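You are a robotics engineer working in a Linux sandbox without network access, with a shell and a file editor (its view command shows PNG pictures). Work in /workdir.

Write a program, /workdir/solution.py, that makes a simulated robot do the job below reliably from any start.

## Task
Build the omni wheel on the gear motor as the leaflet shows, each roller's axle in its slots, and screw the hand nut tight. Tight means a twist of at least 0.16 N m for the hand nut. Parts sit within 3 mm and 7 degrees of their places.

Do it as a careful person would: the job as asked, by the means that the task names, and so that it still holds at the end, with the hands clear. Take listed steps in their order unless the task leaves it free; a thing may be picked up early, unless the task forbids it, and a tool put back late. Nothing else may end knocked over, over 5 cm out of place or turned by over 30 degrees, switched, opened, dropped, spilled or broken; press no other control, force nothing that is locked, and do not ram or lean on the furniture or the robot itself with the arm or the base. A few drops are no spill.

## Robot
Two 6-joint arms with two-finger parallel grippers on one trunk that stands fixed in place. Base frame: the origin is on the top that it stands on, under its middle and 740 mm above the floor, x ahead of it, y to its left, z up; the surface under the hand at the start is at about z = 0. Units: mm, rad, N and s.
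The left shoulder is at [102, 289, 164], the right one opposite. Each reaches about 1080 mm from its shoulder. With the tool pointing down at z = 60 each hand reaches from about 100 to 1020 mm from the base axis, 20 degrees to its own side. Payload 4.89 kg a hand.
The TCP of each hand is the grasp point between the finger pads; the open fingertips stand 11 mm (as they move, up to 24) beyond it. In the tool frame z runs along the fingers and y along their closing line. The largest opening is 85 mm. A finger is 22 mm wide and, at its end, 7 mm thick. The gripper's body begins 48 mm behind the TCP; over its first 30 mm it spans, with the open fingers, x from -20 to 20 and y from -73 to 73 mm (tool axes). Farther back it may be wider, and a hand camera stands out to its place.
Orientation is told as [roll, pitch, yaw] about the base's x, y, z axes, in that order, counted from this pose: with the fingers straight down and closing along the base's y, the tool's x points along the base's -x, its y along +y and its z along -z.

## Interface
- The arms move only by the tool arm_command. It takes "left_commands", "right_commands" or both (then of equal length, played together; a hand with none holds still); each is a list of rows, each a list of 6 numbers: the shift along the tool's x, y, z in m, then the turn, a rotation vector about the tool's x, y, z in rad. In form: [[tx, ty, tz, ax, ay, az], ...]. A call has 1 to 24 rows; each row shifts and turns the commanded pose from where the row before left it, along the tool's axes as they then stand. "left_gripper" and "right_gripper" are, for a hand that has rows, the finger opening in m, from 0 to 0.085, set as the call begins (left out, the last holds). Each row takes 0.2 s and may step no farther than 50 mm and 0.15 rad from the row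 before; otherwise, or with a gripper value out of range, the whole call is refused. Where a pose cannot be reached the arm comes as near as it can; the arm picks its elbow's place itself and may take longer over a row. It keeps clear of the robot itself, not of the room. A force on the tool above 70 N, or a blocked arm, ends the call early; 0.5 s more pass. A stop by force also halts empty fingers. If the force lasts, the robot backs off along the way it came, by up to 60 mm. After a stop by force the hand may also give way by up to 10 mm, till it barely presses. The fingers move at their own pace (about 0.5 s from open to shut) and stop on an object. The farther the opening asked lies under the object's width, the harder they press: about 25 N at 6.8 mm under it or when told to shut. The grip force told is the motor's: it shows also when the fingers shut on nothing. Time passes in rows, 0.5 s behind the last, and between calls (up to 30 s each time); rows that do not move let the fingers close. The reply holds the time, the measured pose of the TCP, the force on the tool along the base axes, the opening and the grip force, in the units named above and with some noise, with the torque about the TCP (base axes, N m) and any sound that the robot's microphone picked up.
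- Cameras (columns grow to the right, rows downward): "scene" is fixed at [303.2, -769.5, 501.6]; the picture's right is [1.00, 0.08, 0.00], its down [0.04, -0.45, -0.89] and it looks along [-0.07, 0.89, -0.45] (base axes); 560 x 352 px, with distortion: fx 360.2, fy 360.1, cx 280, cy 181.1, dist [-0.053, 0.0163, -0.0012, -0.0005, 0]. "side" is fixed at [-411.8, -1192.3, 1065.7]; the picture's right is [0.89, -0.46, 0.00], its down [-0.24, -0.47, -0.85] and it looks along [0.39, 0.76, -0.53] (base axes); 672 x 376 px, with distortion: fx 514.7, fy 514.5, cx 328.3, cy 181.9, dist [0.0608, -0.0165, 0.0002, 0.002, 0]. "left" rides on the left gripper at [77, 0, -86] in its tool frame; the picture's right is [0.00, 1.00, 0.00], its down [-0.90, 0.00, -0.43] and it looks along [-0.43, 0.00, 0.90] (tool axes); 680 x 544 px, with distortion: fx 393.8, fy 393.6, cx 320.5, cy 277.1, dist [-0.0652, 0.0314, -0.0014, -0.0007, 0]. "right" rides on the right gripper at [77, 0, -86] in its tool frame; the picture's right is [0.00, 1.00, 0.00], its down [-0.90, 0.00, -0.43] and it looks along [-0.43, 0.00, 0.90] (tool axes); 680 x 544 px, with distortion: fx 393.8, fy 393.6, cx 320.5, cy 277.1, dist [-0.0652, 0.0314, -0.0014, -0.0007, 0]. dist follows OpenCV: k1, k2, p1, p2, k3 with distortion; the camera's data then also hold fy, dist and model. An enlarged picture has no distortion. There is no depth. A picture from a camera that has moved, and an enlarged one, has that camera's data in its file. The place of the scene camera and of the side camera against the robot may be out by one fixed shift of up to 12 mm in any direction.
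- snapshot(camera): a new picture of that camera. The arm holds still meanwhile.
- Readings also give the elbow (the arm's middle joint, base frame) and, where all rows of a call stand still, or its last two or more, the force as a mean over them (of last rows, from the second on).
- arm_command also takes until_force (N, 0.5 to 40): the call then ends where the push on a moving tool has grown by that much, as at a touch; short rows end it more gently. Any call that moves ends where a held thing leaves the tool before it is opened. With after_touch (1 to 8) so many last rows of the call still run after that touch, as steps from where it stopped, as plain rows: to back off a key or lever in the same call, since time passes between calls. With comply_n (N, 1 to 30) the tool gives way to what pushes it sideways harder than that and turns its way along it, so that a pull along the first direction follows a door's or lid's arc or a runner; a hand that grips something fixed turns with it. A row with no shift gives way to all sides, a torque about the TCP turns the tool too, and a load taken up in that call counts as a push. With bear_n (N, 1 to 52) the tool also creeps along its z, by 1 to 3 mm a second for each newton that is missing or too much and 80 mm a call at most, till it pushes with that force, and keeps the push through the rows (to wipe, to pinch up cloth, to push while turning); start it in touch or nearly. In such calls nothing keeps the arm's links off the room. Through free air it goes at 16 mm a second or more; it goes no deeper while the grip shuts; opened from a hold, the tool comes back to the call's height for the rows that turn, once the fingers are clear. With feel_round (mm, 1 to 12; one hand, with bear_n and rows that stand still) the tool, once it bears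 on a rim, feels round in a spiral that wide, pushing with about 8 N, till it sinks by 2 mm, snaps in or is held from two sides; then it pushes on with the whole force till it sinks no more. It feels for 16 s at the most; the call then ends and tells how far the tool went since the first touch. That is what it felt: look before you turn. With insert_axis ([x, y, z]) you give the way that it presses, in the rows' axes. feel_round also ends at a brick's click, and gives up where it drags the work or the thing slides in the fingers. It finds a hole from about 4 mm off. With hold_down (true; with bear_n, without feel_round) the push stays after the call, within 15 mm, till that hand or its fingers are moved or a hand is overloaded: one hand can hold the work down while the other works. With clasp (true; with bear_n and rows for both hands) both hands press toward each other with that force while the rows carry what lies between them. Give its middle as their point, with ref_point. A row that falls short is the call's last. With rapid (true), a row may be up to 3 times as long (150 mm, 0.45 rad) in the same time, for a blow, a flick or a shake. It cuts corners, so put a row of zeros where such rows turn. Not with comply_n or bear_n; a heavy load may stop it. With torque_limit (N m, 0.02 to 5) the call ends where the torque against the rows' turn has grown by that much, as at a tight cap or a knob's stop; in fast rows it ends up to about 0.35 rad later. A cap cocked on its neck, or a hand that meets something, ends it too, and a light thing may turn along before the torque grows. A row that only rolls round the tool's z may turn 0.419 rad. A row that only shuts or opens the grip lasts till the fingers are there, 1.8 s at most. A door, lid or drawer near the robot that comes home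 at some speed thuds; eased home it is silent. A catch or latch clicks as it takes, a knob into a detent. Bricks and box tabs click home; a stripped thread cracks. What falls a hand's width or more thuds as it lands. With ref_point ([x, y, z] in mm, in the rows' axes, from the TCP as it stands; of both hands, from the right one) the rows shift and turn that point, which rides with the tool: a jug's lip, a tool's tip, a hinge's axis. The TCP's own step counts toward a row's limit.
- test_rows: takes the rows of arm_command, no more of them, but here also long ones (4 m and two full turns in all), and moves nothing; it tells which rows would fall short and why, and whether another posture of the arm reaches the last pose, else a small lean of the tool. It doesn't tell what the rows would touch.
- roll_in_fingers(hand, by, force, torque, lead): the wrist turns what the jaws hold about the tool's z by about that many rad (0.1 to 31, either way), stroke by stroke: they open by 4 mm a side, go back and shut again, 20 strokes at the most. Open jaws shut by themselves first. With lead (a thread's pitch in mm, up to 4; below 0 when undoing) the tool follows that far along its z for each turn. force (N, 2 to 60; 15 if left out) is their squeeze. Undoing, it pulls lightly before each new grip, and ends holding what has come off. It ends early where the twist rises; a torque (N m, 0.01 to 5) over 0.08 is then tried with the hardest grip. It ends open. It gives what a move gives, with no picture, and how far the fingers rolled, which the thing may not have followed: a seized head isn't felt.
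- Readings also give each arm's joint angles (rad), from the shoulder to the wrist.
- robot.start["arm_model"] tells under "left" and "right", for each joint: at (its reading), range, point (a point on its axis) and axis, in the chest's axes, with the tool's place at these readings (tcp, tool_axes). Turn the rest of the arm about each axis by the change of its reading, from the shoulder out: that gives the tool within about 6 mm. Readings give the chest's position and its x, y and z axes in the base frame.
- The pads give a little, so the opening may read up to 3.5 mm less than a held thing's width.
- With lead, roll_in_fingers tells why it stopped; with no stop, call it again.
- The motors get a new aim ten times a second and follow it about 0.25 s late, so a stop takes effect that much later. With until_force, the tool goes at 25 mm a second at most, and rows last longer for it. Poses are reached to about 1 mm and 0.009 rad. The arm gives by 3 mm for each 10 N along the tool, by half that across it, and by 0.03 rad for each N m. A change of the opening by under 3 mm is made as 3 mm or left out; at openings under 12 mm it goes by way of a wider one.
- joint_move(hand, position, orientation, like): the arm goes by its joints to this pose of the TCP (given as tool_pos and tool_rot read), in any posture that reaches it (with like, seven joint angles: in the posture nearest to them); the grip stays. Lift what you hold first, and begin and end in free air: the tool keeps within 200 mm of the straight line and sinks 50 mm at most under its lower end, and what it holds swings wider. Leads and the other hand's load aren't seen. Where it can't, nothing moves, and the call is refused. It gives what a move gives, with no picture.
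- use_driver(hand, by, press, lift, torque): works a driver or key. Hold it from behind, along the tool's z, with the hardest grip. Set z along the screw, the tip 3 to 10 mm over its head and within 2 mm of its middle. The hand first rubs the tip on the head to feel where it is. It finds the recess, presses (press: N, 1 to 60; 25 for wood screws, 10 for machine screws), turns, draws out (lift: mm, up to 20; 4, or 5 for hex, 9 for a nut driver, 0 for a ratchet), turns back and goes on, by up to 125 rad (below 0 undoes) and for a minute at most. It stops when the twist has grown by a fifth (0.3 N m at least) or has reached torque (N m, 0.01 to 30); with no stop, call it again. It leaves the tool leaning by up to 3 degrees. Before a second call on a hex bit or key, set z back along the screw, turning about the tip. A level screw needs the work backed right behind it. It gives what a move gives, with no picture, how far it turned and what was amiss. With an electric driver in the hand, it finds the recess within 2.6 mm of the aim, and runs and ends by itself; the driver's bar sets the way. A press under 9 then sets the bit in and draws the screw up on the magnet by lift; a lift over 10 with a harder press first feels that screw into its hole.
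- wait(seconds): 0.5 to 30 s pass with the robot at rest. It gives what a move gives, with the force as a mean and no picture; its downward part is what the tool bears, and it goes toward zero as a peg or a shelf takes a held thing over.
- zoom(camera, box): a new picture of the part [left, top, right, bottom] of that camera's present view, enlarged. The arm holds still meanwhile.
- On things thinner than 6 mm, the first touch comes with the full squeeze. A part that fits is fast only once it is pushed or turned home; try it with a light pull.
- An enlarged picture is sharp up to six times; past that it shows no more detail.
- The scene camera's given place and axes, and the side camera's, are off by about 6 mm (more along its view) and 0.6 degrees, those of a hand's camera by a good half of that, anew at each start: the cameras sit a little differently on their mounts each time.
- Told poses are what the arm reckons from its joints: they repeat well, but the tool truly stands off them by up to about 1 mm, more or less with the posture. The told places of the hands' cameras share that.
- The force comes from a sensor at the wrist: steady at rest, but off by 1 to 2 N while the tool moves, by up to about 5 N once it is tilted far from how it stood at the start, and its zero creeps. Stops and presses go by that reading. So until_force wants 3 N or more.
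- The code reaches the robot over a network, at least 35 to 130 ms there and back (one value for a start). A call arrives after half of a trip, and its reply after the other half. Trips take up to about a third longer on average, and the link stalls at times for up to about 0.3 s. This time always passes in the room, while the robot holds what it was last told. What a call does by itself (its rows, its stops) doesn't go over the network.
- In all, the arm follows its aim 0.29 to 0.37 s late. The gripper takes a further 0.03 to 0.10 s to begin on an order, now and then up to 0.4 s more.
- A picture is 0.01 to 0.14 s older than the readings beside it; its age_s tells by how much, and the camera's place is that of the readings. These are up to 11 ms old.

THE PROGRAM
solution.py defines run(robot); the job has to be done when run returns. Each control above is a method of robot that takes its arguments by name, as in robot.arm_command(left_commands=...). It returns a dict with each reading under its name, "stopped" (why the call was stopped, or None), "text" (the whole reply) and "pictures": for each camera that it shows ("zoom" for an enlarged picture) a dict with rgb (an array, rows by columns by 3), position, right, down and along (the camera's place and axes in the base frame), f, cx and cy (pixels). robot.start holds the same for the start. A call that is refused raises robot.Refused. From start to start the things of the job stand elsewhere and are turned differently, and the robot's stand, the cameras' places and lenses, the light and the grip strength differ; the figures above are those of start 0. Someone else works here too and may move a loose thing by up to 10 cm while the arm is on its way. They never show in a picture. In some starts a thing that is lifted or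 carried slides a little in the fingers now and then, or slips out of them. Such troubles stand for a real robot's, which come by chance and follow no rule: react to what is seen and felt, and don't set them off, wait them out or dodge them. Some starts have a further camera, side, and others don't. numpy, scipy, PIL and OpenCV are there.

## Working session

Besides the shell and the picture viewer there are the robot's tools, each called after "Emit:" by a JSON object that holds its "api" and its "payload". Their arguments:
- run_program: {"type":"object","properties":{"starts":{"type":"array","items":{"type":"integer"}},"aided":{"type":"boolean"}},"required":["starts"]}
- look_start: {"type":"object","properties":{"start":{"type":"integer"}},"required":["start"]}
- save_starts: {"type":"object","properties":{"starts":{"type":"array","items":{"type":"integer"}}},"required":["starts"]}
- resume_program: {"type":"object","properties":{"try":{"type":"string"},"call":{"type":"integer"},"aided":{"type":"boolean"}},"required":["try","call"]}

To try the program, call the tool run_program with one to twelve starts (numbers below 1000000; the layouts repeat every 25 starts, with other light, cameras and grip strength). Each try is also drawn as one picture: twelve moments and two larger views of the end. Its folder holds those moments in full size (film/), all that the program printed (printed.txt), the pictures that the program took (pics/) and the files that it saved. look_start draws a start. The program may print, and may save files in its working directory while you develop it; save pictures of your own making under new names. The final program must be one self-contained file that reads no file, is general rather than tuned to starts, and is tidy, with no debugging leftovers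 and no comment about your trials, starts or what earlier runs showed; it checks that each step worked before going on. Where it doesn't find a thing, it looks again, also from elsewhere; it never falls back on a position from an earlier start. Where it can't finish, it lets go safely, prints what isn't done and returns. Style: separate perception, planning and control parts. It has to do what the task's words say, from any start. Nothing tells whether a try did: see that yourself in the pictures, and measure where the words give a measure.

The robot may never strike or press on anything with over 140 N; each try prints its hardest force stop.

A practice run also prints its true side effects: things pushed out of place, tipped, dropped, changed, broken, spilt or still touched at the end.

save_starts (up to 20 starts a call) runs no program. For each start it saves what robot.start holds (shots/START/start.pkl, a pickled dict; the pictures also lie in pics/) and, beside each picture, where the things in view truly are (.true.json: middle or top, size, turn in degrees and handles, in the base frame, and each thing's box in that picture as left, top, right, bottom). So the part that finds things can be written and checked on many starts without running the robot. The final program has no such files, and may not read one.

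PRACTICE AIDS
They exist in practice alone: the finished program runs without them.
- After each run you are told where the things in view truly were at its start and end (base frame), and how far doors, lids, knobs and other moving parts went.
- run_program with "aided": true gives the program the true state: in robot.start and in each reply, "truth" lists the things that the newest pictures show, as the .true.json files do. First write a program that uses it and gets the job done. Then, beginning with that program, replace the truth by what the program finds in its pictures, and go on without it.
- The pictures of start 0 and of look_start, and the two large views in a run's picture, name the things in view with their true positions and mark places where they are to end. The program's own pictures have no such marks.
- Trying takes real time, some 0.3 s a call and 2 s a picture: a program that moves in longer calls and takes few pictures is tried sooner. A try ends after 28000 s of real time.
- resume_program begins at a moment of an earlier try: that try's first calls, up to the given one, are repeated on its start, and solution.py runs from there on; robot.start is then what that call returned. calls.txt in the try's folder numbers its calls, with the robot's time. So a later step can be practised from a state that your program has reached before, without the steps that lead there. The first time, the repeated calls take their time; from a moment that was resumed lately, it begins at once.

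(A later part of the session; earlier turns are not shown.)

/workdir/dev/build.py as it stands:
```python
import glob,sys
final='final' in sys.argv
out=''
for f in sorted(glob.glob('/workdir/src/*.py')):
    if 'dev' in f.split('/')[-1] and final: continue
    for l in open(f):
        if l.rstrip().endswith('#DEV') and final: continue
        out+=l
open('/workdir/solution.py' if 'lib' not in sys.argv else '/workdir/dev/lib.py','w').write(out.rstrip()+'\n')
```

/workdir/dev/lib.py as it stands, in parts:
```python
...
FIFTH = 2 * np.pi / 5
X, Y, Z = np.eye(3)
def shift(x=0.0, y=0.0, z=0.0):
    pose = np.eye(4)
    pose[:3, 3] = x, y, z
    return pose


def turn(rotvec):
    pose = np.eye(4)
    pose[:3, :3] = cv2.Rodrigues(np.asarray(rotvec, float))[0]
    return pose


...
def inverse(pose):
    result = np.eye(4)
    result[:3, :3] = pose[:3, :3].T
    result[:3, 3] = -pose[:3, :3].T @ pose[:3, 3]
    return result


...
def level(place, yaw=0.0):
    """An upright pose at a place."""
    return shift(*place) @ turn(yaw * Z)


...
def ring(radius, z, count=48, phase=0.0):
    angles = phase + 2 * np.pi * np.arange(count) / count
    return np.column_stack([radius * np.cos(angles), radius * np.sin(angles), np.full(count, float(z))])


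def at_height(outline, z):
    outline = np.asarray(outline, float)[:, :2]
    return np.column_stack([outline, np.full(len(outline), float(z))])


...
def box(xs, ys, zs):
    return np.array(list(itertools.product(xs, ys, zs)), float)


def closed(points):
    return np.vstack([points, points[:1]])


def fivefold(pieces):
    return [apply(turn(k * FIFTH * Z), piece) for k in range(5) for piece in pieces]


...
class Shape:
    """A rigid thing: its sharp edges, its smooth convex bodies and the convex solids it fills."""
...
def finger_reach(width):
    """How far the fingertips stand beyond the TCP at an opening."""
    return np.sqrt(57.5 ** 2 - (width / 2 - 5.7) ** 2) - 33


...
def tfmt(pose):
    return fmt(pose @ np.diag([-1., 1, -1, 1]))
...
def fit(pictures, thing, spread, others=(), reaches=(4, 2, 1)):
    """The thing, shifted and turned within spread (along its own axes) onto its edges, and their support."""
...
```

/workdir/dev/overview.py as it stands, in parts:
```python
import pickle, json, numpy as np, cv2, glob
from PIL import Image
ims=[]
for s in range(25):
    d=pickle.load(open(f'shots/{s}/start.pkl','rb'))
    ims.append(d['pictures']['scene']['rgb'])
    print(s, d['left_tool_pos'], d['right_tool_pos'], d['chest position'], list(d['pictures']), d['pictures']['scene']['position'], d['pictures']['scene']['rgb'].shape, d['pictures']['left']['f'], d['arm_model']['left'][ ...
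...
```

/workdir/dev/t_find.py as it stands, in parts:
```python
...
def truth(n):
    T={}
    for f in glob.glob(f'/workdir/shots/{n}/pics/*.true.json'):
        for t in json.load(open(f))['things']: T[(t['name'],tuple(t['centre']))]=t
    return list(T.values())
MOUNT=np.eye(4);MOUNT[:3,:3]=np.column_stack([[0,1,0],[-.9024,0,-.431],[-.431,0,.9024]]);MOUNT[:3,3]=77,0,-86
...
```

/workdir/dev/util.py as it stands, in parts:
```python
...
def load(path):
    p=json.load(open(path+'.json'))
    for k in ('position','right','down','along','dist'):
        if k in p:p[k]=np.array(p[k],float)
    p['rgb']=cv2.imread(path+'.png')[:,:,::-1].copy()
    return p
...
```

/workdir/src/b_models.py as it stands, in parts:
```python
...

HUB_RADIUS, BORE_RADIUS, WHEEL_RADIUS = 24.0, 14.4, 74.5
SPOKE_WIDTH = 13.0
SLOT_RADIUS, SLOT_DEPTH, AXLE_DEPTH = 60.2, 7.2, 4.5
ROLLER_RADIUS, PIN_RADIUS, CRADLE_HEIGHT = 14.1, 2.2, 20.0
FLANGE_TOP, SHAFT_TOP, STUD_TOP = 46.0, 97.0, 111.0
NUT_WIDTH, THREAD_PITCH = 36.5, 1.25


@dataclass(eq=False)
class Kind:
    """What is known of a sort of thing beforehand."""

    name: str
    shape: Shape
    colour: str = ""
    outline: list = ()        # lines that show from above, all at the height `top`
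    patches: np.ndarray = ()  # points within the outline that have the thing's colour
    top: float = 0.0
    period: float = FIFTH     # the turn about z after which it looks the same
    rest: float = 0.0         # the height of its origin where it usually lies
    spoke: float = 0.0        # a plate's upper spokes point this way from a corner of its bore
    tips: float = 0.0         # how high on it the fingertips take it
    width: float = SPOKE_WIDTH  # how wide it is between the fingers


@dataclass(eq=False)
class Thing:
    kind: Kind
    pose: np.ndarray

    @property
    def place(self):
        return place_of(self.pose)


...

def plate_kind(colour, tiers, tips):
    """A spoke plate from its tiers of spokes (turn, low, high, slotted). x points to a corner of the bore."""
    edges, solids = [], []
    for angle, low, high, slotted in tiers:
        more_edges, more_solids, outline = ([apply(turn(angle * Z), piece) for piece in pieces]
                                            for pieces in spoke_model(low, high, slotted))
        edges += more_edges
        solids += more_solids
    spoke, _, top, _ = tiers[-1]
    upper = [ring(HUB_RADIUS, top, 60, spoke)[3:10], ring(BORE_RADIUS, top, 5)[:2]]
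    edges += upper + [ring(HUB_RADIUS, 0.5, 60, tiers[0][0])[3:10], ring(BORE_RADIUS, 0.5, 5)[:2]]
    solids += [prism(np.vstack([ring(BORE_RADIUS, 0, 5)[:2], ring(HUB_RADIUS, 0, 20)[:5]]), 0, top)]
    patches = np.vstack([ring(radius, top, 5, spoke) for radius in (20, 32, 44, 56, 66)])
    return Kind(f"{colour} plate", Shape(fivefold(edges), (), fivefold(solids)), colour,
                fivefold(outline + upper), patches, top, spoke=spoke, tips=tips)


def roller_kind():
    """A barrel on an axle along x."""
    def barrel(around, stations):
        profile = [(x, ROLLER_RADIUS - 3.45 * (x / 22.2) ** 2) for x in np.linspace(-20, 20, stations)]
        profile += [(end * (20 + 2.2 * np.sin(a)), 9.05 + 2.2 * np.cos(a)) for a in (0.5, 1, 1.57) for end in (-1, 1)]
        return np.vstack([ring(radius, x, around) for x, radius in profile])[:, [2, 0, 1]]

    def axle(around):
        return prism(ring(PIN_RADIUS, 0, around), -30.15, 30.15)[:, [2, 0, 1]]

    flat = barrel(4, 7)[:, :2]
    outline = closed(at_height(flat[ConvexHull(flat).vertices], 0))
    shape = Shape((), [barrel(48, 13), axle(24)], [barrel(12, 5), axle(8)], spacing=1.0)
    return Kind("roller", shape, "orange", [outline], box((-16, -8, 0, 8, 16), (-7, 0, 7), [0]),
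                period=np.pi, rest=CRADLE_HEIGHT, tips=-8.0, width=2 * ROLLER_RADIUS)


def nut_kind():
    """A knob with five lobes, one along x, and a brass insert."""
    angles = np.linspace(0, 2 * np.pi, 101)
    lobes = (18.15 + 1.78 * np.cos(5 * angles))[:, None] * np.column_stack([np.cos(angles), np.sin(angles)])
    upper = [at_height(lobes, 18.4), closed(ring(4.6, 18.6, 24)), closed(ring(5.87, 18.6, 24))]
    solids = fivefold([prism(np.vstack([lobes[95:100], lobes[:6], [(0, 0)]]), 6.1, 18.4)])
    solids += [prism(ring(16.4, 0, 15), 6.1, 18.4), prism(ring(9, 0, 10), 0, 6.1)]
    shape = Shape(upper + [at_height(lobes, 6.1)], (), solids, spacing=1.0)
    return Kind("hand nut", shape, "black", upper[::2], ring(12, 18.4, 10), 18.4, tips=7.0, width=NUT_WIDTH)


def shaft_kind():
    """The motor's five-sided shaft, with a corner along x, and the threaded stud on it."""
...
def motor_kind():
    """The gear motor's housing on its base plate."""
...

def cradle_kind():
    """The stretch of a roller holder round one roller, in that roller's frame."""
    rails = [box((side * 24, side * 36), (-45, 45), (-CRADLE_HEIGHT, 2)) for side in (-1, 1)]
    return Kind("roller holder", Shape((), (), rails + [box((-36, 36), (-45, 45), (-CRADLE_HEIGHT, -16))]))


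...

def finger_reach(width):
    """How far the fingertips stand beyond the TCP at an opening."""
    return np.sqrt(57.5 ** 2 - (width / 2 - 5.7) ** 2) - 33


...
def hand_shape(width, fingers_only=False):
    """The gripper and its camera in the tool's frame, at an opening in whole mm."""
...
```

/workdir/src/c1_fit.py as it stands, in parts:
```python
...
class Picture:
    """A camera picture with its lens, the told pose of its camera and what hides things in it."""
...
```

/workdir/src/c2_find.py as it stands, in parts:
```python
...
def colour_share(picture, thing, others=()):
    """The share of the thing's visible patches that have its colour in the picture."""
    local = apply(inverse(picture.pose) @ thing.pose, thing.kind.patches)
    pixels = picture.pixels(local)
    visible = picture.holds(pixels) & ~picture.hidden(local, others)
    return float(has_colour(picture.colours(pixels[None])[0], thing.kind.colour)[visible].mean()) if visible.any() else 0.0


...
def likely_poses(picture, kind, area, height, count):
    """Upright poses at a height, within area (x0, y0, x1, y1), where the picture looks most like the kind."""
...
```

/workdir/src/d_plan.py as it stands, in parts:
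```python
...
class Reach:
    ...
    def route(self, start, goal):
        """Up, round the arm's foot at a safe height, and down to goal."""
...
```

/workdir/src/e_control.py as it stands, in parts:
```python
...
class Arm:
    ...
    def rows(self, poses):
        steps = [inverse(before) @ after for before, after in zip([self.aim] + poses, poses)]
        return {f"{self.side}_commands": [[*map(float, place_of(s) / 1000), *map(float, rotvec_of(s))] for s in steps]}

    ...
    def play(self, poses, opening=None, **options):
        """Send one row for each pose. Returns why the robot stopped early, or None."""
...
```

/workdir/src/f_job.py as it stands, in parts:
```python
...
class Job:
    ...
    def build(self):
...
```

```bash
cd /workdir; python3 - <<'E'
import sys;sys.path.insert(0,'dev')
import glob,json,pickle,numpy as np
s=pickle.load(open('shots/0/start.pkl','rb'))
for side in ('left','right'):
    m=s['arm_model'][side]
    print(side,{k:(np.round(v,2).tolist() if k!='x' else v) for k,v in m.items()})
for n in range(25):
    T={}
    for f in glob.glob(f'/workdir/shots/{n}/pics/*.true.json'):
        for t in json.load(open(f))['things']: T[(t['name'],tuple(t['centre']))]=t
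    R=np.array([t['centre'][:2] for t in T.values() if t['name']=='roller'])
    R=R[np.argsort(R[:,1])]
    dl=np.linalg.norm(R-[0,420],axis=1);dr=np.linalg.norm(R-[0,-420],axis=1);d0=np.linalg.norm(R,axis=1)
    print(n,len(R),'minL %d minR %d min0 %d'%(dl.min(),dr.min(),d0.min()),' '.join('(%d,%d)'%tuple(r) for r in R))
E
```

```text
Traceback (most recent call last):
  File "<stdin>", line 6, in <module>
numpy._core._exceptions._UFuncOutputCastingError: Cannot cast ufunc 'multiply' output from dtype('float64') to dtype('bool') with casting rule 'same_kind'
```

View /workdir/runs/011_start5/film.png

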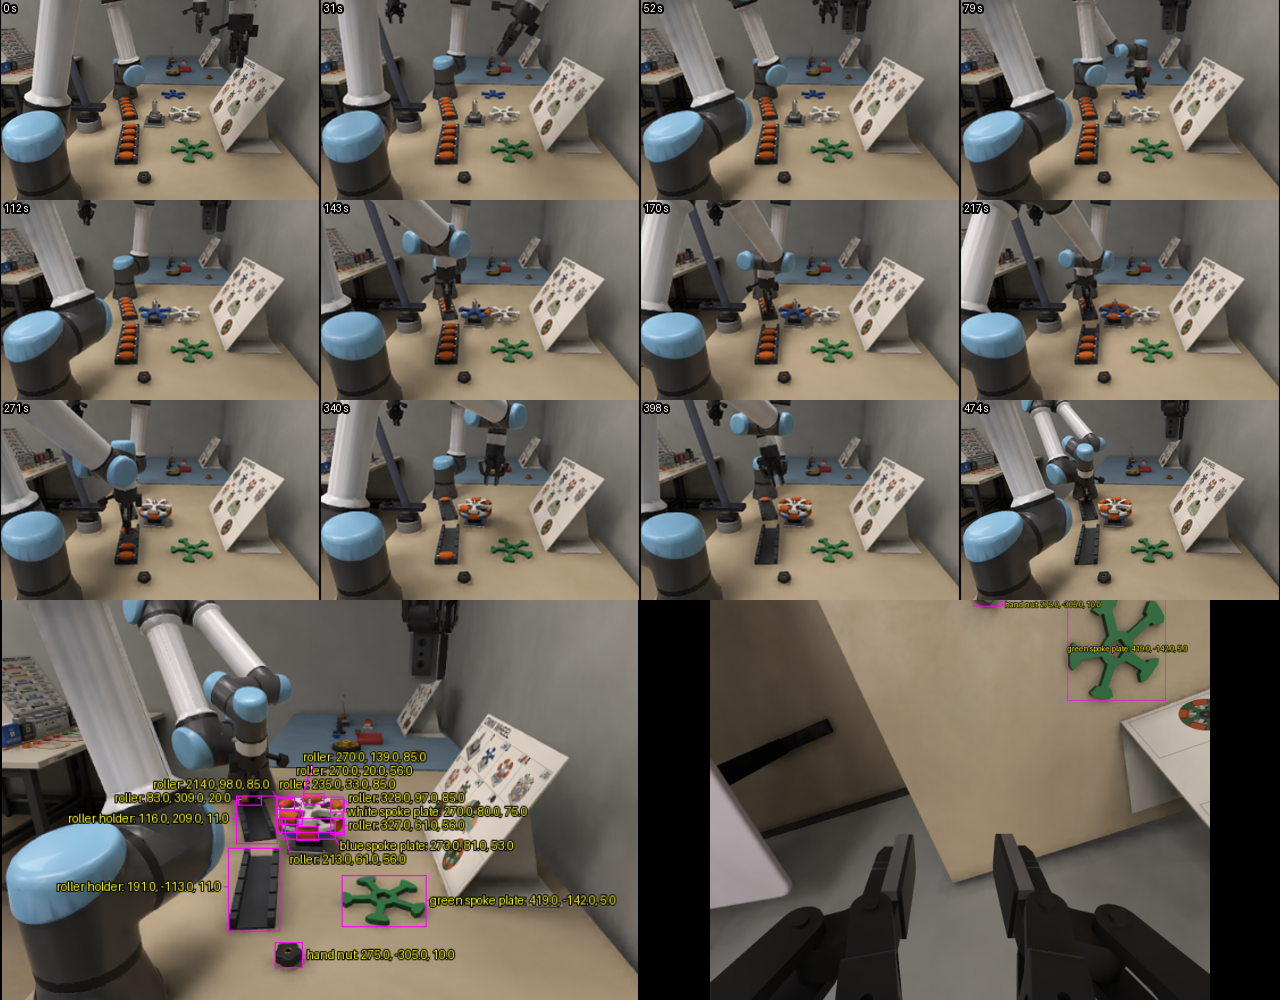

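```bash
cd /workdir; python3 - <<'E'
import sys;sys.path.insert(0,'dev')
import glob,json,pickle,numpy as np
s=pickle.load(open('shots/0/start.pkl','rb'))
print(s['arm_model']['right'])
for n in range(25):
    T={}
    for f in glob.glob(f'/workdir/shots/{n}/pics/*.true.json'):
        for t in json.load(open(f))['things']: T[(t['name'],tuple(t['centre']))]=t
    R=np.array([t['centre'][:2] for t in T.values() if t['name']=='roller'])
    R=R[np.argsort(R[:,1])]
    dl=np.linalg.norm(R-[0,420],axis=1);dr=np.linalg.norm(R-[0,-420],axis=1);d0=np.linalg.norm(R,axis=1)
    print(n,len(R),'minL %d minR %d min0 %d'%(dl.min(),dr.min(),d0.min()),' '.join('(%d,%d)'%tuple(r) for r in R[[0,4,5,-1]]))
E
```

```text
{'at': [0.52185, 0.15184, 0.0, 1.52821, 1.6811, 1.57062, 0.52063], 'range': [[-2.96706, 2.96706], [-1.65806, 1.95477], [0.0, 0.0], [0.03491, 2.86234], [-1.15192, 4.76475], [-2.96706, 2.96706], [-3.05433, 3.05433]], 'point': [[60.0, -420.0, 0.0], [-8.8, -300.4, 0.0], [-8.8, -300.4, 0.0], [112.3, -381.9, 420.1], [450.1, -187.7, 377.3], [386.8, -77.6, 377.3], [473.5, -27.6, 277.4]], 'axis': [[0.0, 0.0, 1.0], [-0.4984, 0.8669, 0.0], [0.0, 0.0, 0.0], [-0.4984, 0.8669, 0.0], [0.4984, -0.8669, 0.0], [-0.8669, -0.4984, -0.0009], [0.0007, 0.0006, -1.0]], 'slides': [False, False, False, False, False, False, False], 'tcp': [473.6, -27.6, 135.4], 'tool_axes': [[-1.0, -0.0012, -0.0007], [-0.0012, 1.0, 0.0006], [0.0007, 0.0006, -1.0]]}
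0 10 minL 240 minR 308 min0 151 (239,-225) (238,-16) (132,75) (191,274)
1 10 minL 194 minR 221 min0 128 (157,-264) (210,-61) (69,108) (152,299)
2 10 minL 251 minR 289 min0 146 (164,-181) (144,28) (232,177) (249,385)
3 10 minL 183 minR 315 min0 142 (256,-236) (270,-27) (116,83) (131,291)
4 10 minL 240 minR 259 min0 177 (174,-228) (202,-20) (134,117) (213,309)
5 10 minL 138 minR 288 min0 177 (205,-217) (177,-9) (149,111) (83,309)
6 10 minL 164 minR 265 min0 169 (153,-203) (169,6) (153,102) (121,308)
7 10 minL 193 minR 306 min0 107 (214,-200) (105,-21) (127,137) (176,339)
8 10 minL 174 minR 282 min0 149 (229,-255) (143,-64) (87,122) (144,322)
9 10 minL 197 minR 306 min0 102 (101,-131) (98,79) (149,158) (189,362)
10 10 minL 200 minR 259 min0 171 (144,-204) (172,4) (182,272) (209,479)
11 10 minL 237 minR 320 min0 136 (235,-202) (135,-18) (125,123) (211,312)
12 10 minL 195 minR 297 min0 161 (165,-173) (159,36) (164,99) (160,307)
13 10 minL 145 minR 174 min0 132 (99,-276) (114,-67) (169,116) (95,310)
14 10 minL 184 minR 228 min0 157 (160,-257) (150,-48) (199,198) (184,406)
15 10 minL 259 minR 269 min0 175 (223,-268) (162,-68) (250,251) (263,459)
16 10 minL 227 minR 263 min0 176 (235,-300) (235,-90) (157,81) (185,287)
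17 10 minL 214 minR 310 min0 112 (200,-182) (112,8) (64,106) (167,286)
18 10 minL 195 minR 379 min0 149 (180,-86) (120,115) (180,292) (208,498)
19 10 minL 167 minR 290 min0 160 (235,-250) (235,-40) (135,87) (109,293)
20 10 minL 240 minR 246 min0 145 (193,-266) (138,-64) (98,107) (201,288)
21 10 minL 226 minR 267 min0 124 (249,-323) (267,-114) (117,42) (148,248)
22 10 minL 200 minR 330 min0 246 (268,-226) (246,-17) (220,168) (195,374)
23 10 minL 244 minR 226 min0 200 (212,-339) (220,-130) (180,88) (210,294)
24 10 minL 234 minR 215 min0 205 (212,-383) (235,-174) (181,97) (204,304)
```

```bash
cd /workdir; grep -v test_rows runs/011_start5/calls.txt | tail -48 | tr '\n' ';'; python3 dev/build.py lib; cat dev/util.py; sed -n 1,40p runs/012_start10/solution.py | head -5; tail -45 runs/012_start10/solution.py
```

```text
194 318.0 s arm_command;196 323.4 s arm_command;197 323.5 s snapshot;198 324.8 s arm_command;199 328.2 s arm_command;200 329.7 s arm_command;201 330.9 s arm_command;202 332.2 s arm_command;203 332.3 s zoom;326 346.5 s arm_command;327 352.0 s arm_command;328 353.2 s arm_command;329 354.3 s arm_command;452 364.2 s arm_command;453 369.9 s arm_command;454 371.2 s arm_command;455 372.3 s arm_command;456 373.4 s arm_command;458 376.7 s arm_command;459 376.8 s zoom;460 378.1 s arm_command;461 381.0 s arm_command;462 382.4 s arm_command;463 384.1 s arm_command;465 388.9 s arm_command;466 389.0 s snapshot;467 390.3 s arm_command;468 393.8 s arm_command;469 395.2 s arm_command;470 396.5 s arm_command;471 397.8 s arm_command;472 397.9 s zoom;595 411.3 s arm_command;596 412.4 s arm_command;597 418.0 s arm_command;598 419.3 s arm_command;721 429.0 s arm_command;722 434.4 s arm_command;723 435.7 s arm_command;724 436.8 s arm_command;887 449.1 s arm_command;888 454.7 s arm_command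;889 456.0 s arm_command;991 468.3 s arm_command;992 470.8 s arm_command;993 470.9 s zoom;994 472.2 s arm_command;995 474.3 s arm_command;import json, numpy as np, cv2
def load(path):
    p=json.load(open(path+'.json'))
    for k in ('position','right','down','along','dist'):
        if k in p:p[k]=np.array(p[k],float)
    p['rgb']=cv2.imread(path+'.png')[:,:,::-1].copy()
    return p
def proj(p,P):
    d=np.asarray(P,float)-p['position']
    z=d@p['along'];x=d@p['right']/z;y=d@p['down']/z
    if 'dist' in p:
        k1,k2,p1,p2,k3=p['dist'];r2=x*x+y*y;g=1+k1*r2+k2*r2*r2+k3*r2**3
        x,y=x*g+2*p1*x*y+p2*(r2+2*x*x),y*g+p1*(r2+2*y*y)+2*p2*x*y
    return np.stack([x*p['f']+p['cx'],y*p.get('fy',p['f'])+p['cy']],-1)
def rect(p,c,z,half,res,yaw=0,grid=10):
    n=int(2*half*res);t=(np.arange(n)+.5)/res-half
    X,Y=np.meshgrid(t,-t)
    cs,sn=np.cos(yaw),np.sin(yaw)
    P=np.stack([c[0]+cs*X-sn*Y,c[1]+sn*X+cs*Y,np.full_like(X,z)],-1)
    uv=proj(p,P).astype(np.float32)
    im=cv2.remap(p['rgb'],uv[...,0],uv[...,1],cv2.INTER_CUBIC)[:,:,::-1].copy()
    if grid:
        ov=im.copy()
        for g in np.arange(-(half//grid)*grid,half,grid):
            k=int(round((g+half)*res-.5));cv2.line(ov,(k,0),(k,n),(0,255,255),1);cv2.line(ov,(0,n-1-k),(n,n-1-k),(0,255,255),1)
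            cv2.putText(im,str(int(g)),(k+2,12),0,.4,(0,0,255));cv2.putText(im,str(int(g)),(2,n-3-k),0,.4,(0,0,255))
        im=cv2.addWeighted(im,.75,ov,.25,0)
    return im
import numpy as np
def show(tag,r):
    n=' / '.join(l for l in r['text'].split('\n') if l.strip() and not l.startswith(('left_','right_','chest','time_s')))
    print(tag,r['time_s'],r['right_tool_pos'],r['right_tool_rot'],'F',r['right_wrist_force'],'T',r['right_torque'],r['right_grip_width'],n)
def run(robot):
import numpy as np
def show(tag,r):
    n=' / '.join(l for l in r['text'].split('\n') if l.strip() and not l.startswith(('left_','right_','chest','time_s')))
    print(tag,r['time_s'],r['right_tool_pos'],r['right_tool_rot'],'F',r['right_wrist_force'],'T',r['right_torque'],r['right_grip_width'],n)
def run(robot):
    show('start',robot.start)
    for k in range(2):
        r=robot.arm_command(right_commands=[[0,0,0,0,0,0.14]]*18,bear_n=4,ref_point=[0.3,0.9,20],torque_limit=0.3); show('turn',r)
    r=robot.arm_command(right_commands=[[0,0,0,0,0,0]]*4); show('still',r)
    r=robot.arm_command(right_commands=[[0,0,-0.001,0,0,0]]*3+[[0]*6]*3); show('pull',r)
    r=robot.arm_command(right_commands=[[0,0,0.001,0,0,0]]*3+[[0]*6]*3); show('back',r)
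    for k in range(3):
        r=robot.roll_in_fingers(hand='right',by=25,force=25,torque=0.25,lead=1.25); show('roll',r)
        robot.snapshot(camera='right')
```

```bash
cd /workdir; cat > dev/x_reach.py <<'E'

import re, json
def run(robot):
    arm=Arm(robot,'right'); left=Arm(robot,'left')
    print(tfmt(arm.pose), tfmt(left.pose), arm.width, robot.start['left_joint angles'])
    out=[]
    roller=level((83.4,306.9,20),np.radians(18.7))
    reach=finger_reach(28)
    for flip in (0,np.pi):
      for roll in (-0.6,-0.45,-0.3,0,0.3,0.45,0.6):
        line=''
        for pitch in (-0.9,-0.6,-0.3,0,0.3,0.6,0.9):
            tool=roller@turn(roll*X)@turn(pitch*Y)@turn(flip*Z)@shift(z=reach-5)@TOOL_DOWN
            poses=arm.reach.route(arm.aim,tool@shift(z=-85))+[tool@shift(z=-40),tool]
            t=robot.test_rows(**arm.rows(poses))['text']
            m=re.findall(r'row (\d+)[^;]*; short by ([\d.]+) mm',t)
            line+=' %12s'%('ok' if 'fall short' not in t else ','.join('%d:%.0f'%(int(a)-len(poses),float(b)) for a,b in m[-3:]))
            out.append((flip,roll,pitch,t))
        print('flip %.1f roll %5.2f'%(flip,roll),line)
    json.dump(out,open('out.json','w'))
E
python3 - <<'E'
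s=open('/workdir/dev/lib.py').read()
s=s[:s.index('def run(robot)')]
open('/workdir/solution.py','w').write(s+open('/workdir/dev/x_reach.py').read())
E
```

```text
(no output)
```

Emit:
{"api": "resume_program", "payload": {"try": "runs/011_start5", "call": 472}}

```text
start 5: the program crashed; ended at 398 s after 0 calls; force stops 0; side effects: none; picture: runs/013_start5/film.png
truly, at the start (base frame, mm): blue spoke plate middle [346.0, 459.0, 7.0], turned -86.0 degrees; roller middle [83.0, 309.0, 20.0], turned -72.0 degrees; roller middle [99.0, 259.0, 20.0], turned -72.0 degrees; roller middle [116.0, 210.0, 20.0], turned -72.0 degrees; roller middle [132.0, 161.0, 20.0], turned -72.0 degrees; roller middle [149.0, 111.0, 20.0], turned -72.0 degrees; white spoke plate middle [399.0, 147.0, 15.0], turned 63.0 degrees; roller middle [177.0, -9.0, 20.0], turned -82.0 degrees; roller middle [184.0, -61.0, 20.0], turned -82.0 degrees; roller middle [191.0, -112.0, 20.0], turned -82.0 degrees; roller middle [198.0, -164.0, 20.0], turned -82.0 degrees; roller middle [205.0, -217.0, 20.0], turned -82.0 degrees; green spoke plate middle [419.0, -142.0, 5.0], turned -101.0 degrees; hand nut middle [275.0, -305.0, 10.0], turned -5.0 degrees; leaflet middle [630.0, 65.0, 133.0], turned -90.0 degrees
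truly, at the end (base frame, mm): blue spoke plate middle [273.0, 81.0, 53.0], turned -162.0 degrees; roller middle [83.0, 309.0, 20.0], turned -72.0 degrees; roller middle [235.0, 33.0, 85.0], turned -126.0 degrees; roller middle [213.0, 61.0, 56.0], turned 18.0 degrees; roller middle [270.0, 20.0, 56.0], turned -90.0 degrees; roller middle [327.0, 61.0, 56.0], turned -18.0 degrees; white spoke plate middle [270.0, 80.0, 75.0], turned 54.0 degrees; roller middle [235.0, 128.0, 56.0], turned -54.0 degrees; roller middle [305.0, 128.0, 56.0], turned -126.0 degrees; roller middle [270.0, 139.0, 85.0], turned -90.0 degrees; roller middle [328.0, 97.0, 85.0], turned 18.0 degrees; roller middle [214.0, 98.0, 85.0], turned -18.0 degrees; green spoke plate middle [419.0, -142.0, 5.0], turned -101.0 degrees; hand nut middle [275.0, -305.0, 10.0], turned -5.0 degrees; roller holder middle [116.0, 209.0, 11.0], turned -72.0 degrees; roller holder middle [191.0, -113.0, 11.0], turned -82.0 degrees
Traceback (most recent call last):
  File "solution.py", line 1174, in run
    arm=Arm(robot,'right'); left=Arm(robot,'left')
  File "solution.py", line 836, in __init__
    self.lens = Picture(robot.start["pictures"][side])
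                        ~~~~~~~~~~~~~~~~~~~~~~~^^^^^^
KeyError: 'right'
```

```bash
cd /workdir; python3 - <<'E'
s=open('/workdir/dev/x_reach.py').read()
s=s.replace("    arm=Arm(robot,'right');","""    import pickle
    print(list(robot.start.keys()))
    for side in ('left','right'):
        robot.start['pictures'][side]=robot.snapshot(camera=side)['pictures'][side]
    if 'arm_model' not in robot.start: robot.start['arm_model']={'left':{'point':[[60,420,0]]},'right':{'point':[[60,-420,0]]}}
    arm=Arm(robot,'right');""")
open('/workdir/dev/x_reach.py','w').write(s)
E
cat > dev/exp.py <<'E'
import sys,subprocess
subprocess.run(['python3','/workdir/dev/build.py','lib'])
s=open('/workdir/dev/lib.py').read()
s=s[:s.index('def run(robot)')]
open('/workdir/solution.py','w').write(s+open(sys.argv[1]).read())
E
python3 dev/exp.py dev/x_reach.py
```

```text
(no output)
```

Emit:
{"api": "resume_program", "payload": {"try": "runs/011_start5", "call": 472}}

```text
start 5: the program ran to its end; ended at 404 s after 100 calls; force stops 0; side effects: none; picture: runs/014_start5/film.png
truly, at the start (base frame, mm): blue spoke plate middle [346.0, 459.0, 7.0], turned -86.0 degrees; roller middle [83.0, 309.0, 20.0], turned -72.0 degrees; roller middle [99.0, 259.0, 20.0], turned -72.0 degrees; roller middle [116.0, 210.0, 20.0], turned -72.0 degrees; roller middle [132.0, 161.0, 20.0], turned -72.0 degrees; roller middle [149.0, 111.0, 20.0], turned -72.0 degrees; white spoke plate middle [399.0, 147.0, 15.0], turned 63.0 degrees; roller middle [177.0, -9.0, 20.0], turned -82.0 degrees; roller middle [184.0, -61.0, 20.0], turned -82.0 degrees; roller middle [191.0, -112.0, 20.0], turned -82.0 degrees; roller middle [198.0, -164.0, 20.0], turned -82.0 degrees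; roller middle [205.0, -217.0, 20.0], turned -82.0 degrees; green spoke plate middle [419.0, -142.0, 5.0], turned -101.0 degrees; hand nut middle [275.0, -305.0, 10.0], turned -5.0 degrees; leaflet middle [630.0, 65.0, 133.0], turned -90.0 degrees
truly, at the end (base frame, mm): blue spoke plate middle [273.0, 81.0, 53.0], turned -162.0 degrees; roller middle [83.0, 309.0, 20.0], turned -72.0 degrees; roller middle [235.0, 33.0, 85.0], turned -126.0 degrees; roller middle [213.0, 61.0, 56.0], turned 18.0 degrees; roller middle [270.0, 20.0, 56.0], turned -90.0 degrees; roller middle [327.0, 61.0, 56.0], turned -18.0 degrees; white spoke plate middle [270.0, 80.0, 75.0], turned 54.0 degrees; roller middle [235.0, 128.0, 56.0], turned -54.0 degrees; roller middle [305.0, 128.0, 56.0], turned -126.0 degrees; roller middle [270.0, 139.0, 85.0], turned -90.0 degrees; roller middle [328.0, 97.0, 85.0], turned 18.0 degrees; roller middle [214.0, 98.0, 85.0], turned -18.0 degrees; green spoke plate middle [419.0, -142.0, 5.0], turned -101.0 degrees; hand nut middle [275.0, -305.0, 10.0], turned -5.0 degrees; roller holder middle [116.0, 209.0, 11.0], turned -72.0 degrees; roller holder middle [191.0, -113.0, 11.0], turned -82.0 degrees
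['stopped', 'text', 'time_s', 'left_tool_pos', 'left_tool_rot', 'left_wrist_force', 'left_torque', 'left_grip_width', 'left_grasp_force', 'left_joint angles', 'left_elbow', 'right_tool_pos', 'right_tool_rot', 'right_wrist_force', 'right_torque', 'right_grip_width', 'right_grasp_force', 'right_joint angles', 'right_elbow', 'chest position', 'chest axes', '1.75 times; it has an f, cx and cy of its own', 'pictures', 'arm_model']
(190.7 106.6 181.9 | -13.8 0.1 72.1) (-304.3 683.1 419.5 | 0.0 0.1 160.7) 35.1 [-2.819, -0.129, 0.0, 1.504, 1.374, 1.571, -0.014]
flip 0.0 roll -0.60         -3:11        -3:43        -3:86       -3:100        -3:94        -3:81        -3:70
flip 0.0 roll -0.45          -3:7        -2:60        -3:59        -3:79        -3:75        -3:60        -3:54
flip 0.0 roll -0.30          -3:4         -2:9        -3:34        -3:54        -3:50        -3:36        -3:36
flip 0.0 roll  0.00          -3:4        -1:31        -2:14        -2:49        -2:56        -1:41        -1:45
flip 0.0 roll  0.30         -4:47        -3:69         0:15         0:29        -1:10        -1:20        -1:21
flip 0.0 roll  0.45         -4:53        -4:17        -2:19         0:14         0:26         0:40         -1:8
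flip 0.0 roll  0.60         -5:18        -4:15        -2:40          0:7         0:14         0:25         0:38
flip 3.1 roll -0.60         -3:11        -4:37         -5:5        -4:45        -4:39        -4:30        -4:19
flip 3.1 roll -0.45          -3:6        -3:43        -4:32        -4:31        -4:21         -4:6         -4:5
flip 3.1 roll -0.30          -3:4         -2:9        -3:41        -4:14         -4:7        -3:27        -3:33
flip 3.1 roll  0.00          -3:3        -1:31        -2:14        -2:49        -2:56        -1:41        -1:45
flip 3.1 roll  0.30          -6:3         -5:9         0:16         0:29        -1:10        -1:20        -1:21
flip 3.1 roll  0.45         -6:14        -5:18        -2:18         0:14         0:26         0:40         -1:8
flip 3.1 roll  0.60         -6:19        -5:17        -2:40          0:7         0:14         0:24        -2:79
```

```bash
cd /workdir; python3 - <<'E'
import json
o=json.load(open('runs/014_start5/out.json'))
for i in (24,32,38,45,46):
    print(o[i][:3],o[i][3],'\n')
E
```

```text
[0, 0, 0] right hand would fall short: row 5, 6, 7 (row 5: the arm would meet the other arm; short by 49.0 mm and 0.0 rad; no clear posture reaches the last pose from here) 

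[0, 0.3, 0.3] right hand would fall short: row 5, 6 (row 5: the arm would meet the robot's body; short by 10.0 mm and 0.0 rad; no clear posture reaches the last pose from here) 

[0, 0.45, 0] right hand would fall short: row 7 (row 7: the arm would meet the robot's body; short by 14.0 mm and 0.0 rad; no clear posture reaches the last pose from here) 

[0, 0.6, 0] right hand would fall short: row 7 (row 7: the arm would meet the robot's body; short by 7.0 mm and 0.0 rad; no clear posture reaches the last pose from here) 

[0, 0.6, 0.3] right hand would fall short: row 6 (row 6: the arm would meet the robot's body; short by 14.0 mm and 0.0 rad; no clear posture reaches the last pose from here) 
```

```bash
cd /workdir; grep -h "^grasp" runs/011_start10/printed.txt runs/011_start1/printed.txt runs/011_start5/printed.txt | cut -c1-120; python3 - <<'E'
import json,glob
for f in glob.glob('/workdir/shots/0/pics/*scene*.true.json'):
    for t in json.load(open(f))['things']:
        if t['name'] in('roller holder','leaflet'): print(t)
E
cat > dev/x_reach.py <<'E'

import re, json
def run(robot):
    for side in ('left','right'):
        robot.start['pictures'][side]=robot.snapshot(camera=side)['pictures'][side]
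    arm=Arm(robot,'right')
    def ok(tool):
        poses=arm.reach.route(arm.aim,tool@shift(z=-85))+[tool@shift(z=-40),tool]
        return 'fall short' not in robot.test_rows(**arm.rows(poses))['text']
    for width in (36,85):
      arm.play([arm.aim]*3,width)
      for name,base,bearings in (('L',(60,420),(-80,-30,20)),('R',(60,-420),(10,45,90))):
        for b in bearings:
            out=np.array([np.cos(np.radians(b)),np.sin(np.radians(b)),0])
            line=''
            for lean in (0,0.2,0.4,0.7):
              for yaw in (0,90):
                if width==85 and lean!=0.4: continue
                def tool(d): return shift(*(np.array([*base,36])+d*out))@turn(np.cross(Z,out)*lean)@turn(np.radians(b+yaw)*Z)@TOOL_DOWN
                lo,hi=100,228
                for _ in range(5):
                    mid=(lo+hi)/2
                    if ok(tool(mid)): hi=mid
                    else: lo=mid
                line+=' lean %.1f/%d: %d'%(lean,yaw,hi)
            print(width,name,b,line)
E
python3 dev/exp.py dev/x_reach.py
```

```text
grasp blue plate left 0 (408.5 555.7 27.0 | 0.0 0.0 43.9) cost 0.00 2.0
grasp roller right 0 (171.7 2.9 35.9 | 0.0 0.0 -7.8) cost 0.00 2.0
grasp roller right 0 (183.0 271.2 35.9 | 0.0 0.0 -7.4) cost 0.00 2.0
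grasp roller right 0 (164.6 -48.6 35.9 | 0.0 0.0 -7.5) cost 0.00 2.0
grasp roller right 0 (189.8 322.7 35.9 | 0.0 0.0 -7.5) cost 0.00 2.0
grasp roller right 0 (157.5 -100.0 35.9 | 0.0 0.0 -7.6) cost 0.00 2.0
grasp white plate right 0 (418.7 199.1 38.0 | 0.0 0.0 32.0) cost 0.00 2.0
grasp roller right 1 (196.9 374.0 35.9 | 0.0 0.0 172.7) cost 0.00 2.0
grasp roller right 3 (202.9 423.2 35.8 | -6.9 0.0 172.1) cost 0.12 2.0
grasp roller right 0 (150.6 -151.4 35.9 | 0.0 0.0 -7.7) cost 0.00 2.0
grasp roller right 25 (211.5 477.2 35.5 | -7.0 -11.4 174.6) cost 0.42 2.0
grasp roller right 3 (143.7 -202.5 35.8 | -6.9 0.0 -7.8) cost 0.12 2.0
grasp green plate right 0 (439.9 -25.3 26.5 | 0.0 0.0 38.0) cost 0.00 2.0
grasp hand nut right 0 (266.0 -160.8 30.1 | 0.0 0.0 12.1) cost 0.00 2.0
grasp blue plate left 0 (307.5 431.6 27.0 | 0.0 0.0 14.2) cost 0.00 2.0
grasp blue plate left 0 (380.1 471.3 27.0 | 0.0 0.0 22.7) cost 0.00 2.0
grasp roller right 0 (146.7 108.1 35.9 | 0.0 0.0 19.3) cost 0.00 2.0
grasp roller right 0 (173.2 -9.2 35.9 | 0.0 0.0 9.1) cost 0.00 2.0
grasp roller right 0 (128.6 159.4 35.9 | 0.0 0.0 19.0) cost 0.00 2.0
grasp roller right 0 (182.0 -62.2 35.9 | 0.0 0.0 8.1) cost 0.00 2.0
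grasp roller right 0 (111.8 208.7 35.9 | 0.0 0.0 19.7) cost 0.00 2.0
grasp white plate right 0 (413.9 181.7 38.0 | 0.0 0.0 63.5) cost 0.00 2.0
grasp roller right 0 (188.6 -113.5 35.9 | 0.0 0.0 7.5) cost 0.00 2.0
grasp roller right 0 (97.2 256.0 35.9 | 0.0 0.0 19.2) cost 0.00 2.0
grasp roller right 0 (196.5 -165.3 35.9 | 0.0 0.0 7.7) cost 0.00 2.0
grasp roller right 0 (202.9 -219.1 35.9 | 0.0 0.0 8.0) cost 0.00 2.0
grasp roller left 100 (83.0 296.8 37.2 | -27.5 0.0 -160.3) cost 0.83 0.8
{'name': 'leaflet', 'centre': [626.0, 97.0, 133.0], 'size': [420.0, 193.0, 265.0], 'yaw': -93.0, 'tilt': 0, 'foot_top_z': [0.0, 265.0], 'box': [377, 92, 501, 260]}
{'name': 'roller holder', 'centre': [238.0, -121.0, 11.0], 'size': [250.0, 72.0, 22.0], 'yaw': -90.0, 'tilt': 0, 'foot_top_z': [0.0, 22.0], 'box': [247, 213, 290, 291]}
```

Emit:
{"api": "resume_program", "payload": {"try": "runs/011_start5", "call": 472}}

```text
start 5: the program ran to its end; ended at 418 s after 304 calls; force stops 0; side effects: none; picture: runs/015_start5/film.png
truly, at the start (base frame, mm): blue spoke plate middle [346.0, 459.0, 7.0], turned -86.0 degrees; roller middle [83.0, 309.0, 20.0], turned -72.0 degrees; roller middle [99.0, 259.0, 20.0], turned -72.0 degrees; roller middle [116.0, 210.0, 20.0], turned -72.0 degrees; roller middle [132.0, 161.0, 20.0], turned -72.0 degrees; roller middle [149.0, 111.0, 20.0], turned -72.0 degrees; white spoke plate middle [399.0, 147.0, 15.0], turned 63.0 degrees; roller middle [177.0, -9.0, 20.0], turned -82.0 degrees; roller middle [184.0, -61.0, 20.0], turned -82.0 degrees; roller middle [191.0, -112.0, 20.0], turned -82.0 degrees; roller middle [198.0, -164.0, 20.0], turned -82.0 degrees; roller middle [205.0, -217.0, 20.0], turned -82.0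 degrees; green spoke plate middle [419.0, -142.0, 5.0], turned -101.0 degrees; hand nut middle [275.0, -305.0, 10.0], turned -5.0 degrees; leaflet middle [630.0, 65.0, 133.0], turned -90.0 degrees
truly, at the end (base frame, mm): blue spoke plate middle [273.0, 81.0, 53.0], turned -162.0 degrees; roller middle [83.0, 309.0, 20.0], turned -72.0 degrees; roller middle [235.0, 33.0, 85.0], turned -126.0 degrees; roller middle [213.0, 61.0, 56.0], turned 18.0 degrees; roller middle [270.0, 20.0, 56.0], turned -90.0 degrees; roller middle [327.0, 61.0, 56.0], turned -18.0 degrees; white spoke plate middle [270.0, 80.0, 75.0], turned 54.0 degrees; roller middle [235.0, 128.0, 56.0], turned -54.0 degrees; roller middle [305.0, 128.0, 56.0], turned -126.0 degrees; roller middle [270.0, 139.0, 85.0], turned -90.0 degrees; roller middle [328.0, 97.0, 85.0], turned 18.0 degrees; roller middle [214.0, 98.0, 85.0], turned -18.0 degrees; green spoke plate middle [419.0, -142.0, 5.0], turned -101.0 degrees; hand nut middle [275.0, -305.0, 10.0], turned -5.0 degrees; roller holder middle [116.0, 209.0, 11.0], turned -72.0 degrees; roller holder middle [191.0, -113.0, 11.0], turned -82.0 degrees
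36 L -80  lean 0.0/0: 176 lean 0.0/90: 152 lean 0.2/0: 152 lean 0.2/90: 140 lean 0.4/0: 124 lean 0.4/90: 128 lean 0.7/0: 116 lean 0.7/90: 128
36 L -30  lean 0.0/0: 180 lean 0.0/90: 152 lean 0.2/0: 156 lean 0.2/90: 144 lean 0.4/0: 128 lean 0.4/90: 132 lean 0.7/0: 116 lean 0.7/90: 132
36 L 20  lean 0.0/0: 228 lean 0.0/90: 228 lean 0.2/0: 228 lean 0.2/90: 228 lean 0.4/0: 228 lean 0.4/90: 228 lean 0.7/0: 228 lean 0.7/90: 228
36 R 10  lean 0.0/0: 228 lean 0.0/90: 228 lean 0.2/0: 184 lean 0.2/90: 184 lean 0.4/0: 144 lean 0.4/90: 136 lean 0.7/0: 120 lean 0.7/90: 132
36 R 45  lean 0.0/0: 228 lean 0.0/90: 228 lean 0.2/0: 184 lean 0.2/90: 184 lean 0.4/0: 144 lean 0.4/90: 140 lean 0.7/0: 120 lean 0.7/90: 136
36 R 90  lean 0.0/0: 228 lean 0.0/90: 228 lean 0.2/0: 180 lean 0.2/90: 180 lean 0.4/0: 140 lean 0.4/90: 136 lean 0.7/0: 120 lean 0.7/90: 132
85 L -80  lean 0.4/0: 124 lean 0.4/90: 148
85 L -30  lean 0.4/0: 128 lean 0.4/90: 148
85 L 20  lean 0.4/0: 228 lean 0.4/90: 228
85 R 10  lean 0.4/0: 144 lean 0.4/90: 152
85 R 45  lean 0.4/0: 144 lean 0.4/90: 156
85 R 90  lean 0.4/0: 140 lean 0.4/90: 152
```

```bash
cd /workdir; mkdir -p old; cp -r src old/src_v1; python3 - <<'E'
import re
p='/workdir/src/b_models.py'
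s=open(p).read()
s=s.replace('''NUT_WIDTH, THREAD_PITCH = 36.5, 1.25
''','''NUT_WIDTH, THREAD_PITCH, NUT_PLAY = 36.5, 1.25, 4.5
''')
s=s.replace('''HUB_RADIUS, BORE_RADIUS, WHEEL_RADIUS = 24.0, 14.4, 74.5
SPOKE_WIDTH = 13.0
''','''HUB_RADIUS, BORE_RADIUS, SPOKE_WIDTH = 24.0, 14.4, 13.0
''')
a=s.index('    colour: str = ""');b=s.index('@dataclass(eq=False)\nclass Thing')
s=s[:a]+'''    colour: str = ""
    outline: list = ()          # lines that show from above, all at the height `top`
    patches: np.ndarray = ()    # points within the outline that have the thing's colour
    top: float = 0.0
    period: float = FIFTH       # the turn about z after which it looks the same
    rest: float = 0.0           # the height of its origin where it usually lies
    spoke: float = 0.0          # a plate's upper spokes point this way from a corner of its bore
    handles: list = ()          # poses at which the fingers can take it, closing along y
    depth: float = 0.0          # how far the fingertips reach down past a handle
    width: float = SPOKE_WIDTH  # how wide it is between the fingers

    @property
    def radius(self):
        return float(np.linalg.norm(np.vstack(self.shape.corners)[:, :2], axis=1).max())


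'''+s[b:]
s=s.replace("def plate_kind(colour, tiers, tips):","def plate_kind(colour, tiers, handle, depth):")
s=s.replace('''                fivefold(outline + upper), patches, top, spoke=spoke, tips=tips)''','''                fivefold(outline + upper), patches, top, spoke=spoke,
                handles=[turn(spoke * Z) @ shift(*handle)], depth=depth)''')
s=s.replace("period=np.pi, rest=CRADLE_HEIGHT, tips=-8.0, width=2 * ROLLER_RADIUS)","period=np.pi, rest=CRADLE_HEIGHT, handles=[np.eye(4)], depth=8.0, width=2 * ROLLER_RADIUS)")
s=s.replace('''    return Kind("hand nut", shape, "black", upper[::2], ring(12, 18.4, 10), 18.4, tips=7.0, width=NUT_WIDTH)''','''    handles = [shift(1.5, 0, 12) @ turn(side * np.pi / 2 * Z) for side in (-1, 1)]
    return Kind("hand nut", shape, "black", upper[::2], ring(12, 18.4, 10), 18.4,
                handles=handles, depth=5.0, width=NUT_WIDTH)''')
a=s.index('def cradle_kind');b=s.index('def finger_reach')
s=s[:a]+'''def holder_kind():
    """A tray along y whose two rails carry the rollers' axles."""
    rails = [box((side * 24, side * 36), (-125, 125), (0, 22)) for side in (-1, 1)]
    outline = [closed(rail[[1, 3, 7, 5]]) for rail in rails]
    edges = [line[k:k + 2] for line in outline for k in range(4)]
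    edges += [at_height([(-36, end), (36, end)], 0) for end in (-125, 125)]
    shape = Shape(edges, (), rails + [box((-36, 36), (-125, 125), (0, 4))], spacing=3.0)
    patches = box((-30, 30), (-120, -90, -66, -38, -14, 14, 38, 66, 90, 120), [22])
    return Kind("roller holder", shape, "black", outline, patches, 22, np.pi)


BLUE = plate_kind("blue", [(0, 0.5, 14, True)], (38.5, 0, 7), 4.5)
WHITE = plate_kind("white", [(0, 0.4, 9.1, False), (FIFTH / 2, 15.3, 29, True)], (38.5, 0, 22), 8.5)
GREEN = plate_kind("green", [(FIFTH / 2, 0.5, 9.8, False)], (36.5, 0, 5), 3.0)
ROLLER, NUT, SHAFT, MOTOR, HOLDER = roller_kind(), nut_kind(), shaft_kind(), motor_kind(), holder_kind()
PLATES = (BLUE, WHITE, GREEN)
KIT = {BLUE: 1, WHITE: 1, GREEN: 1, NUT: 1, ROLLER: 10, HOLDER: 2}


'''+s[b:]
open(p,'w').write(s)
E
python3 dev/build.py lib; cat > dev/t_holder.py <<'E'
import sys;sys.path.insert(0,'/workdir/dev')
from t_find import *
for n in map(int,sys.argv[1:]):
    T=truth(n);R=np.array([t['centre'][:2] for t in T if t['name']=='roller']);R=R[np.argsort(R[:,1])]
    print('start',n,R[2],R[7])
    for f in sorted(glob.glob(f'/workdir/runs/006_start{n}/pics/0*[1-9]_*.json')):
        p=Picture(load(f[:-5]));p.screens=[(hand_shape(85),p.pose@inverse(MOUNT))];t0=time.time();line=''
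        for pose,sc in likely_poses(p,HOLDER,(-40,-520,570,640),0,4):
            th,sup=fit([p],Thing(HOLDER,pose),(4,4,3,0,0,.05),reaches=(4,2,1.5))
            e=min(np.hypot(*(th.place[:2]-q)) for q in R[[2,7]])
            line+=' %s%.2f/%.2f/%.2f'%('e%.0f:'%e if e<10 else 'X(%d,%d)'%tuple(th.place[:2]),sc,sup,colour_share(p,th))
        print(' ',f[-14:],'%.1fs'%(time.time()-t0),line)
E
python3 dev/t_holder.py 0 1 2 3 4 5 2>&1 | cut -c1-170
```

```text
start 0 [ 238. -120.] [161. 175.]
  002_right.json 0.3s 
  004_right.json 0.3s  e3:0.53/0.82/1.00 e5:0.47/0.77/1.00 X(234,-94)0.40/0.75/0.90 X(234,-140)0.40/0.74/0.90
  /006_left.json 0.2s 
  /009_left.json 0.3s  e6:0.54/0.83/1.00 X(165,191)0.42/0.70/0.90 X(151,145)0.42/0.70/0.90 X(144,121)0.34/0.62/0.80
start 1 [ 183. -162.] [110. 203.]
  002_right.json 0.2s 
  004_right.json 0.3s  e5:0.50/0.75/1.00 X(172,-184)0.39/0.64/0.90 X(182,-145)0.38/0.68/0.90 X(167,-200)0.35/0.58/1.00
  /007_left.json 0.2s 
  /009_left.json 0.3s  e7:0.54/0.80/1.00 X(93,182)0.42/0.69/0.90 X(112,225)0.41/0.65/0.90 X(84,161)0.34/0.60/0.90
start 2 [154. -76.] [241. 281.]
  002_right.json 0.2s 
  004_right.json 0.3s  e2:0.44/0.72/1.00 X(156,-100)0.34/0.65/0.90 X(151,-45)0.33/0.62/0.90 X(158,-123)0.27/0.57/0.80
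  /007_left.json 0.2s 
  /009_left.json 0.3s  e3:0.50/0.84/1.00 X(236,263)0.39/0.76/0.90 X(240,304)0.38/0.77/0.90 X(233,235)0.31/0.64/0.90
start 3 [ 263. -131.] [123. 187.]
  002_right.json 0.3s  e6:0.46/0.81/1.00 X(269,-113)0.38/0.73/1.00 X(266,-157)0.38/0.73/1.00 X(265,-171)0.34/0.69/1.00
  004_right.json 0.3s  e6:0.46/0.78/1.00 X(125,171)0.44/0.65/1.00 e4:0.41/0.73/1.00 X(124,151)0.40/0.58/0.95
  /006_left.json 0.2s 
  /009_left.json 0.3s  e0:0.50/0.72/1.00 X(124,209)0.44/0.63/0.95 X(120,161)0.44/0.62/0.95 X(125,233)0.36/0.55/0.90
start 4 [ 188. -123.] [173. 213.]
  002_right.json 0.2s 
  004_right.json 0.3s  e5:0.53/0.78/1.00 X(186,-153)0.41/0.68/0.90 e4:0.41/0.80/1.00 X(192,-103)0.40/0.72/0.90
  /007_left.json 0.2s 
  /009_left.json 0.3s  e1:0.53/0.83/1.00 X(183,236)0.41/0.69/0.90 X(164,189)0.41/0.71/0.90 X(156,171)0.32/0.60/0.80
start 5 [ 191. -112.] [116. 210.]
  002_right.json 0.2s 
  004_right.json 0.3s  e3:0.52/0.74/1.00 X(114,199)0.40/0.70/0.83 X(191,-135)0.39/0.68/0.90 X(184,-81)0.38/0.64/0.90
  /006_left.json 0.2s 
  /009_left.json 0.3s  e5:0.48/0.81/1.00 X(107,226)0.40/0.74/0.95 X(122,181)0.39/0.73/0.90 X(99,251)0.35/0.66/0.95
```

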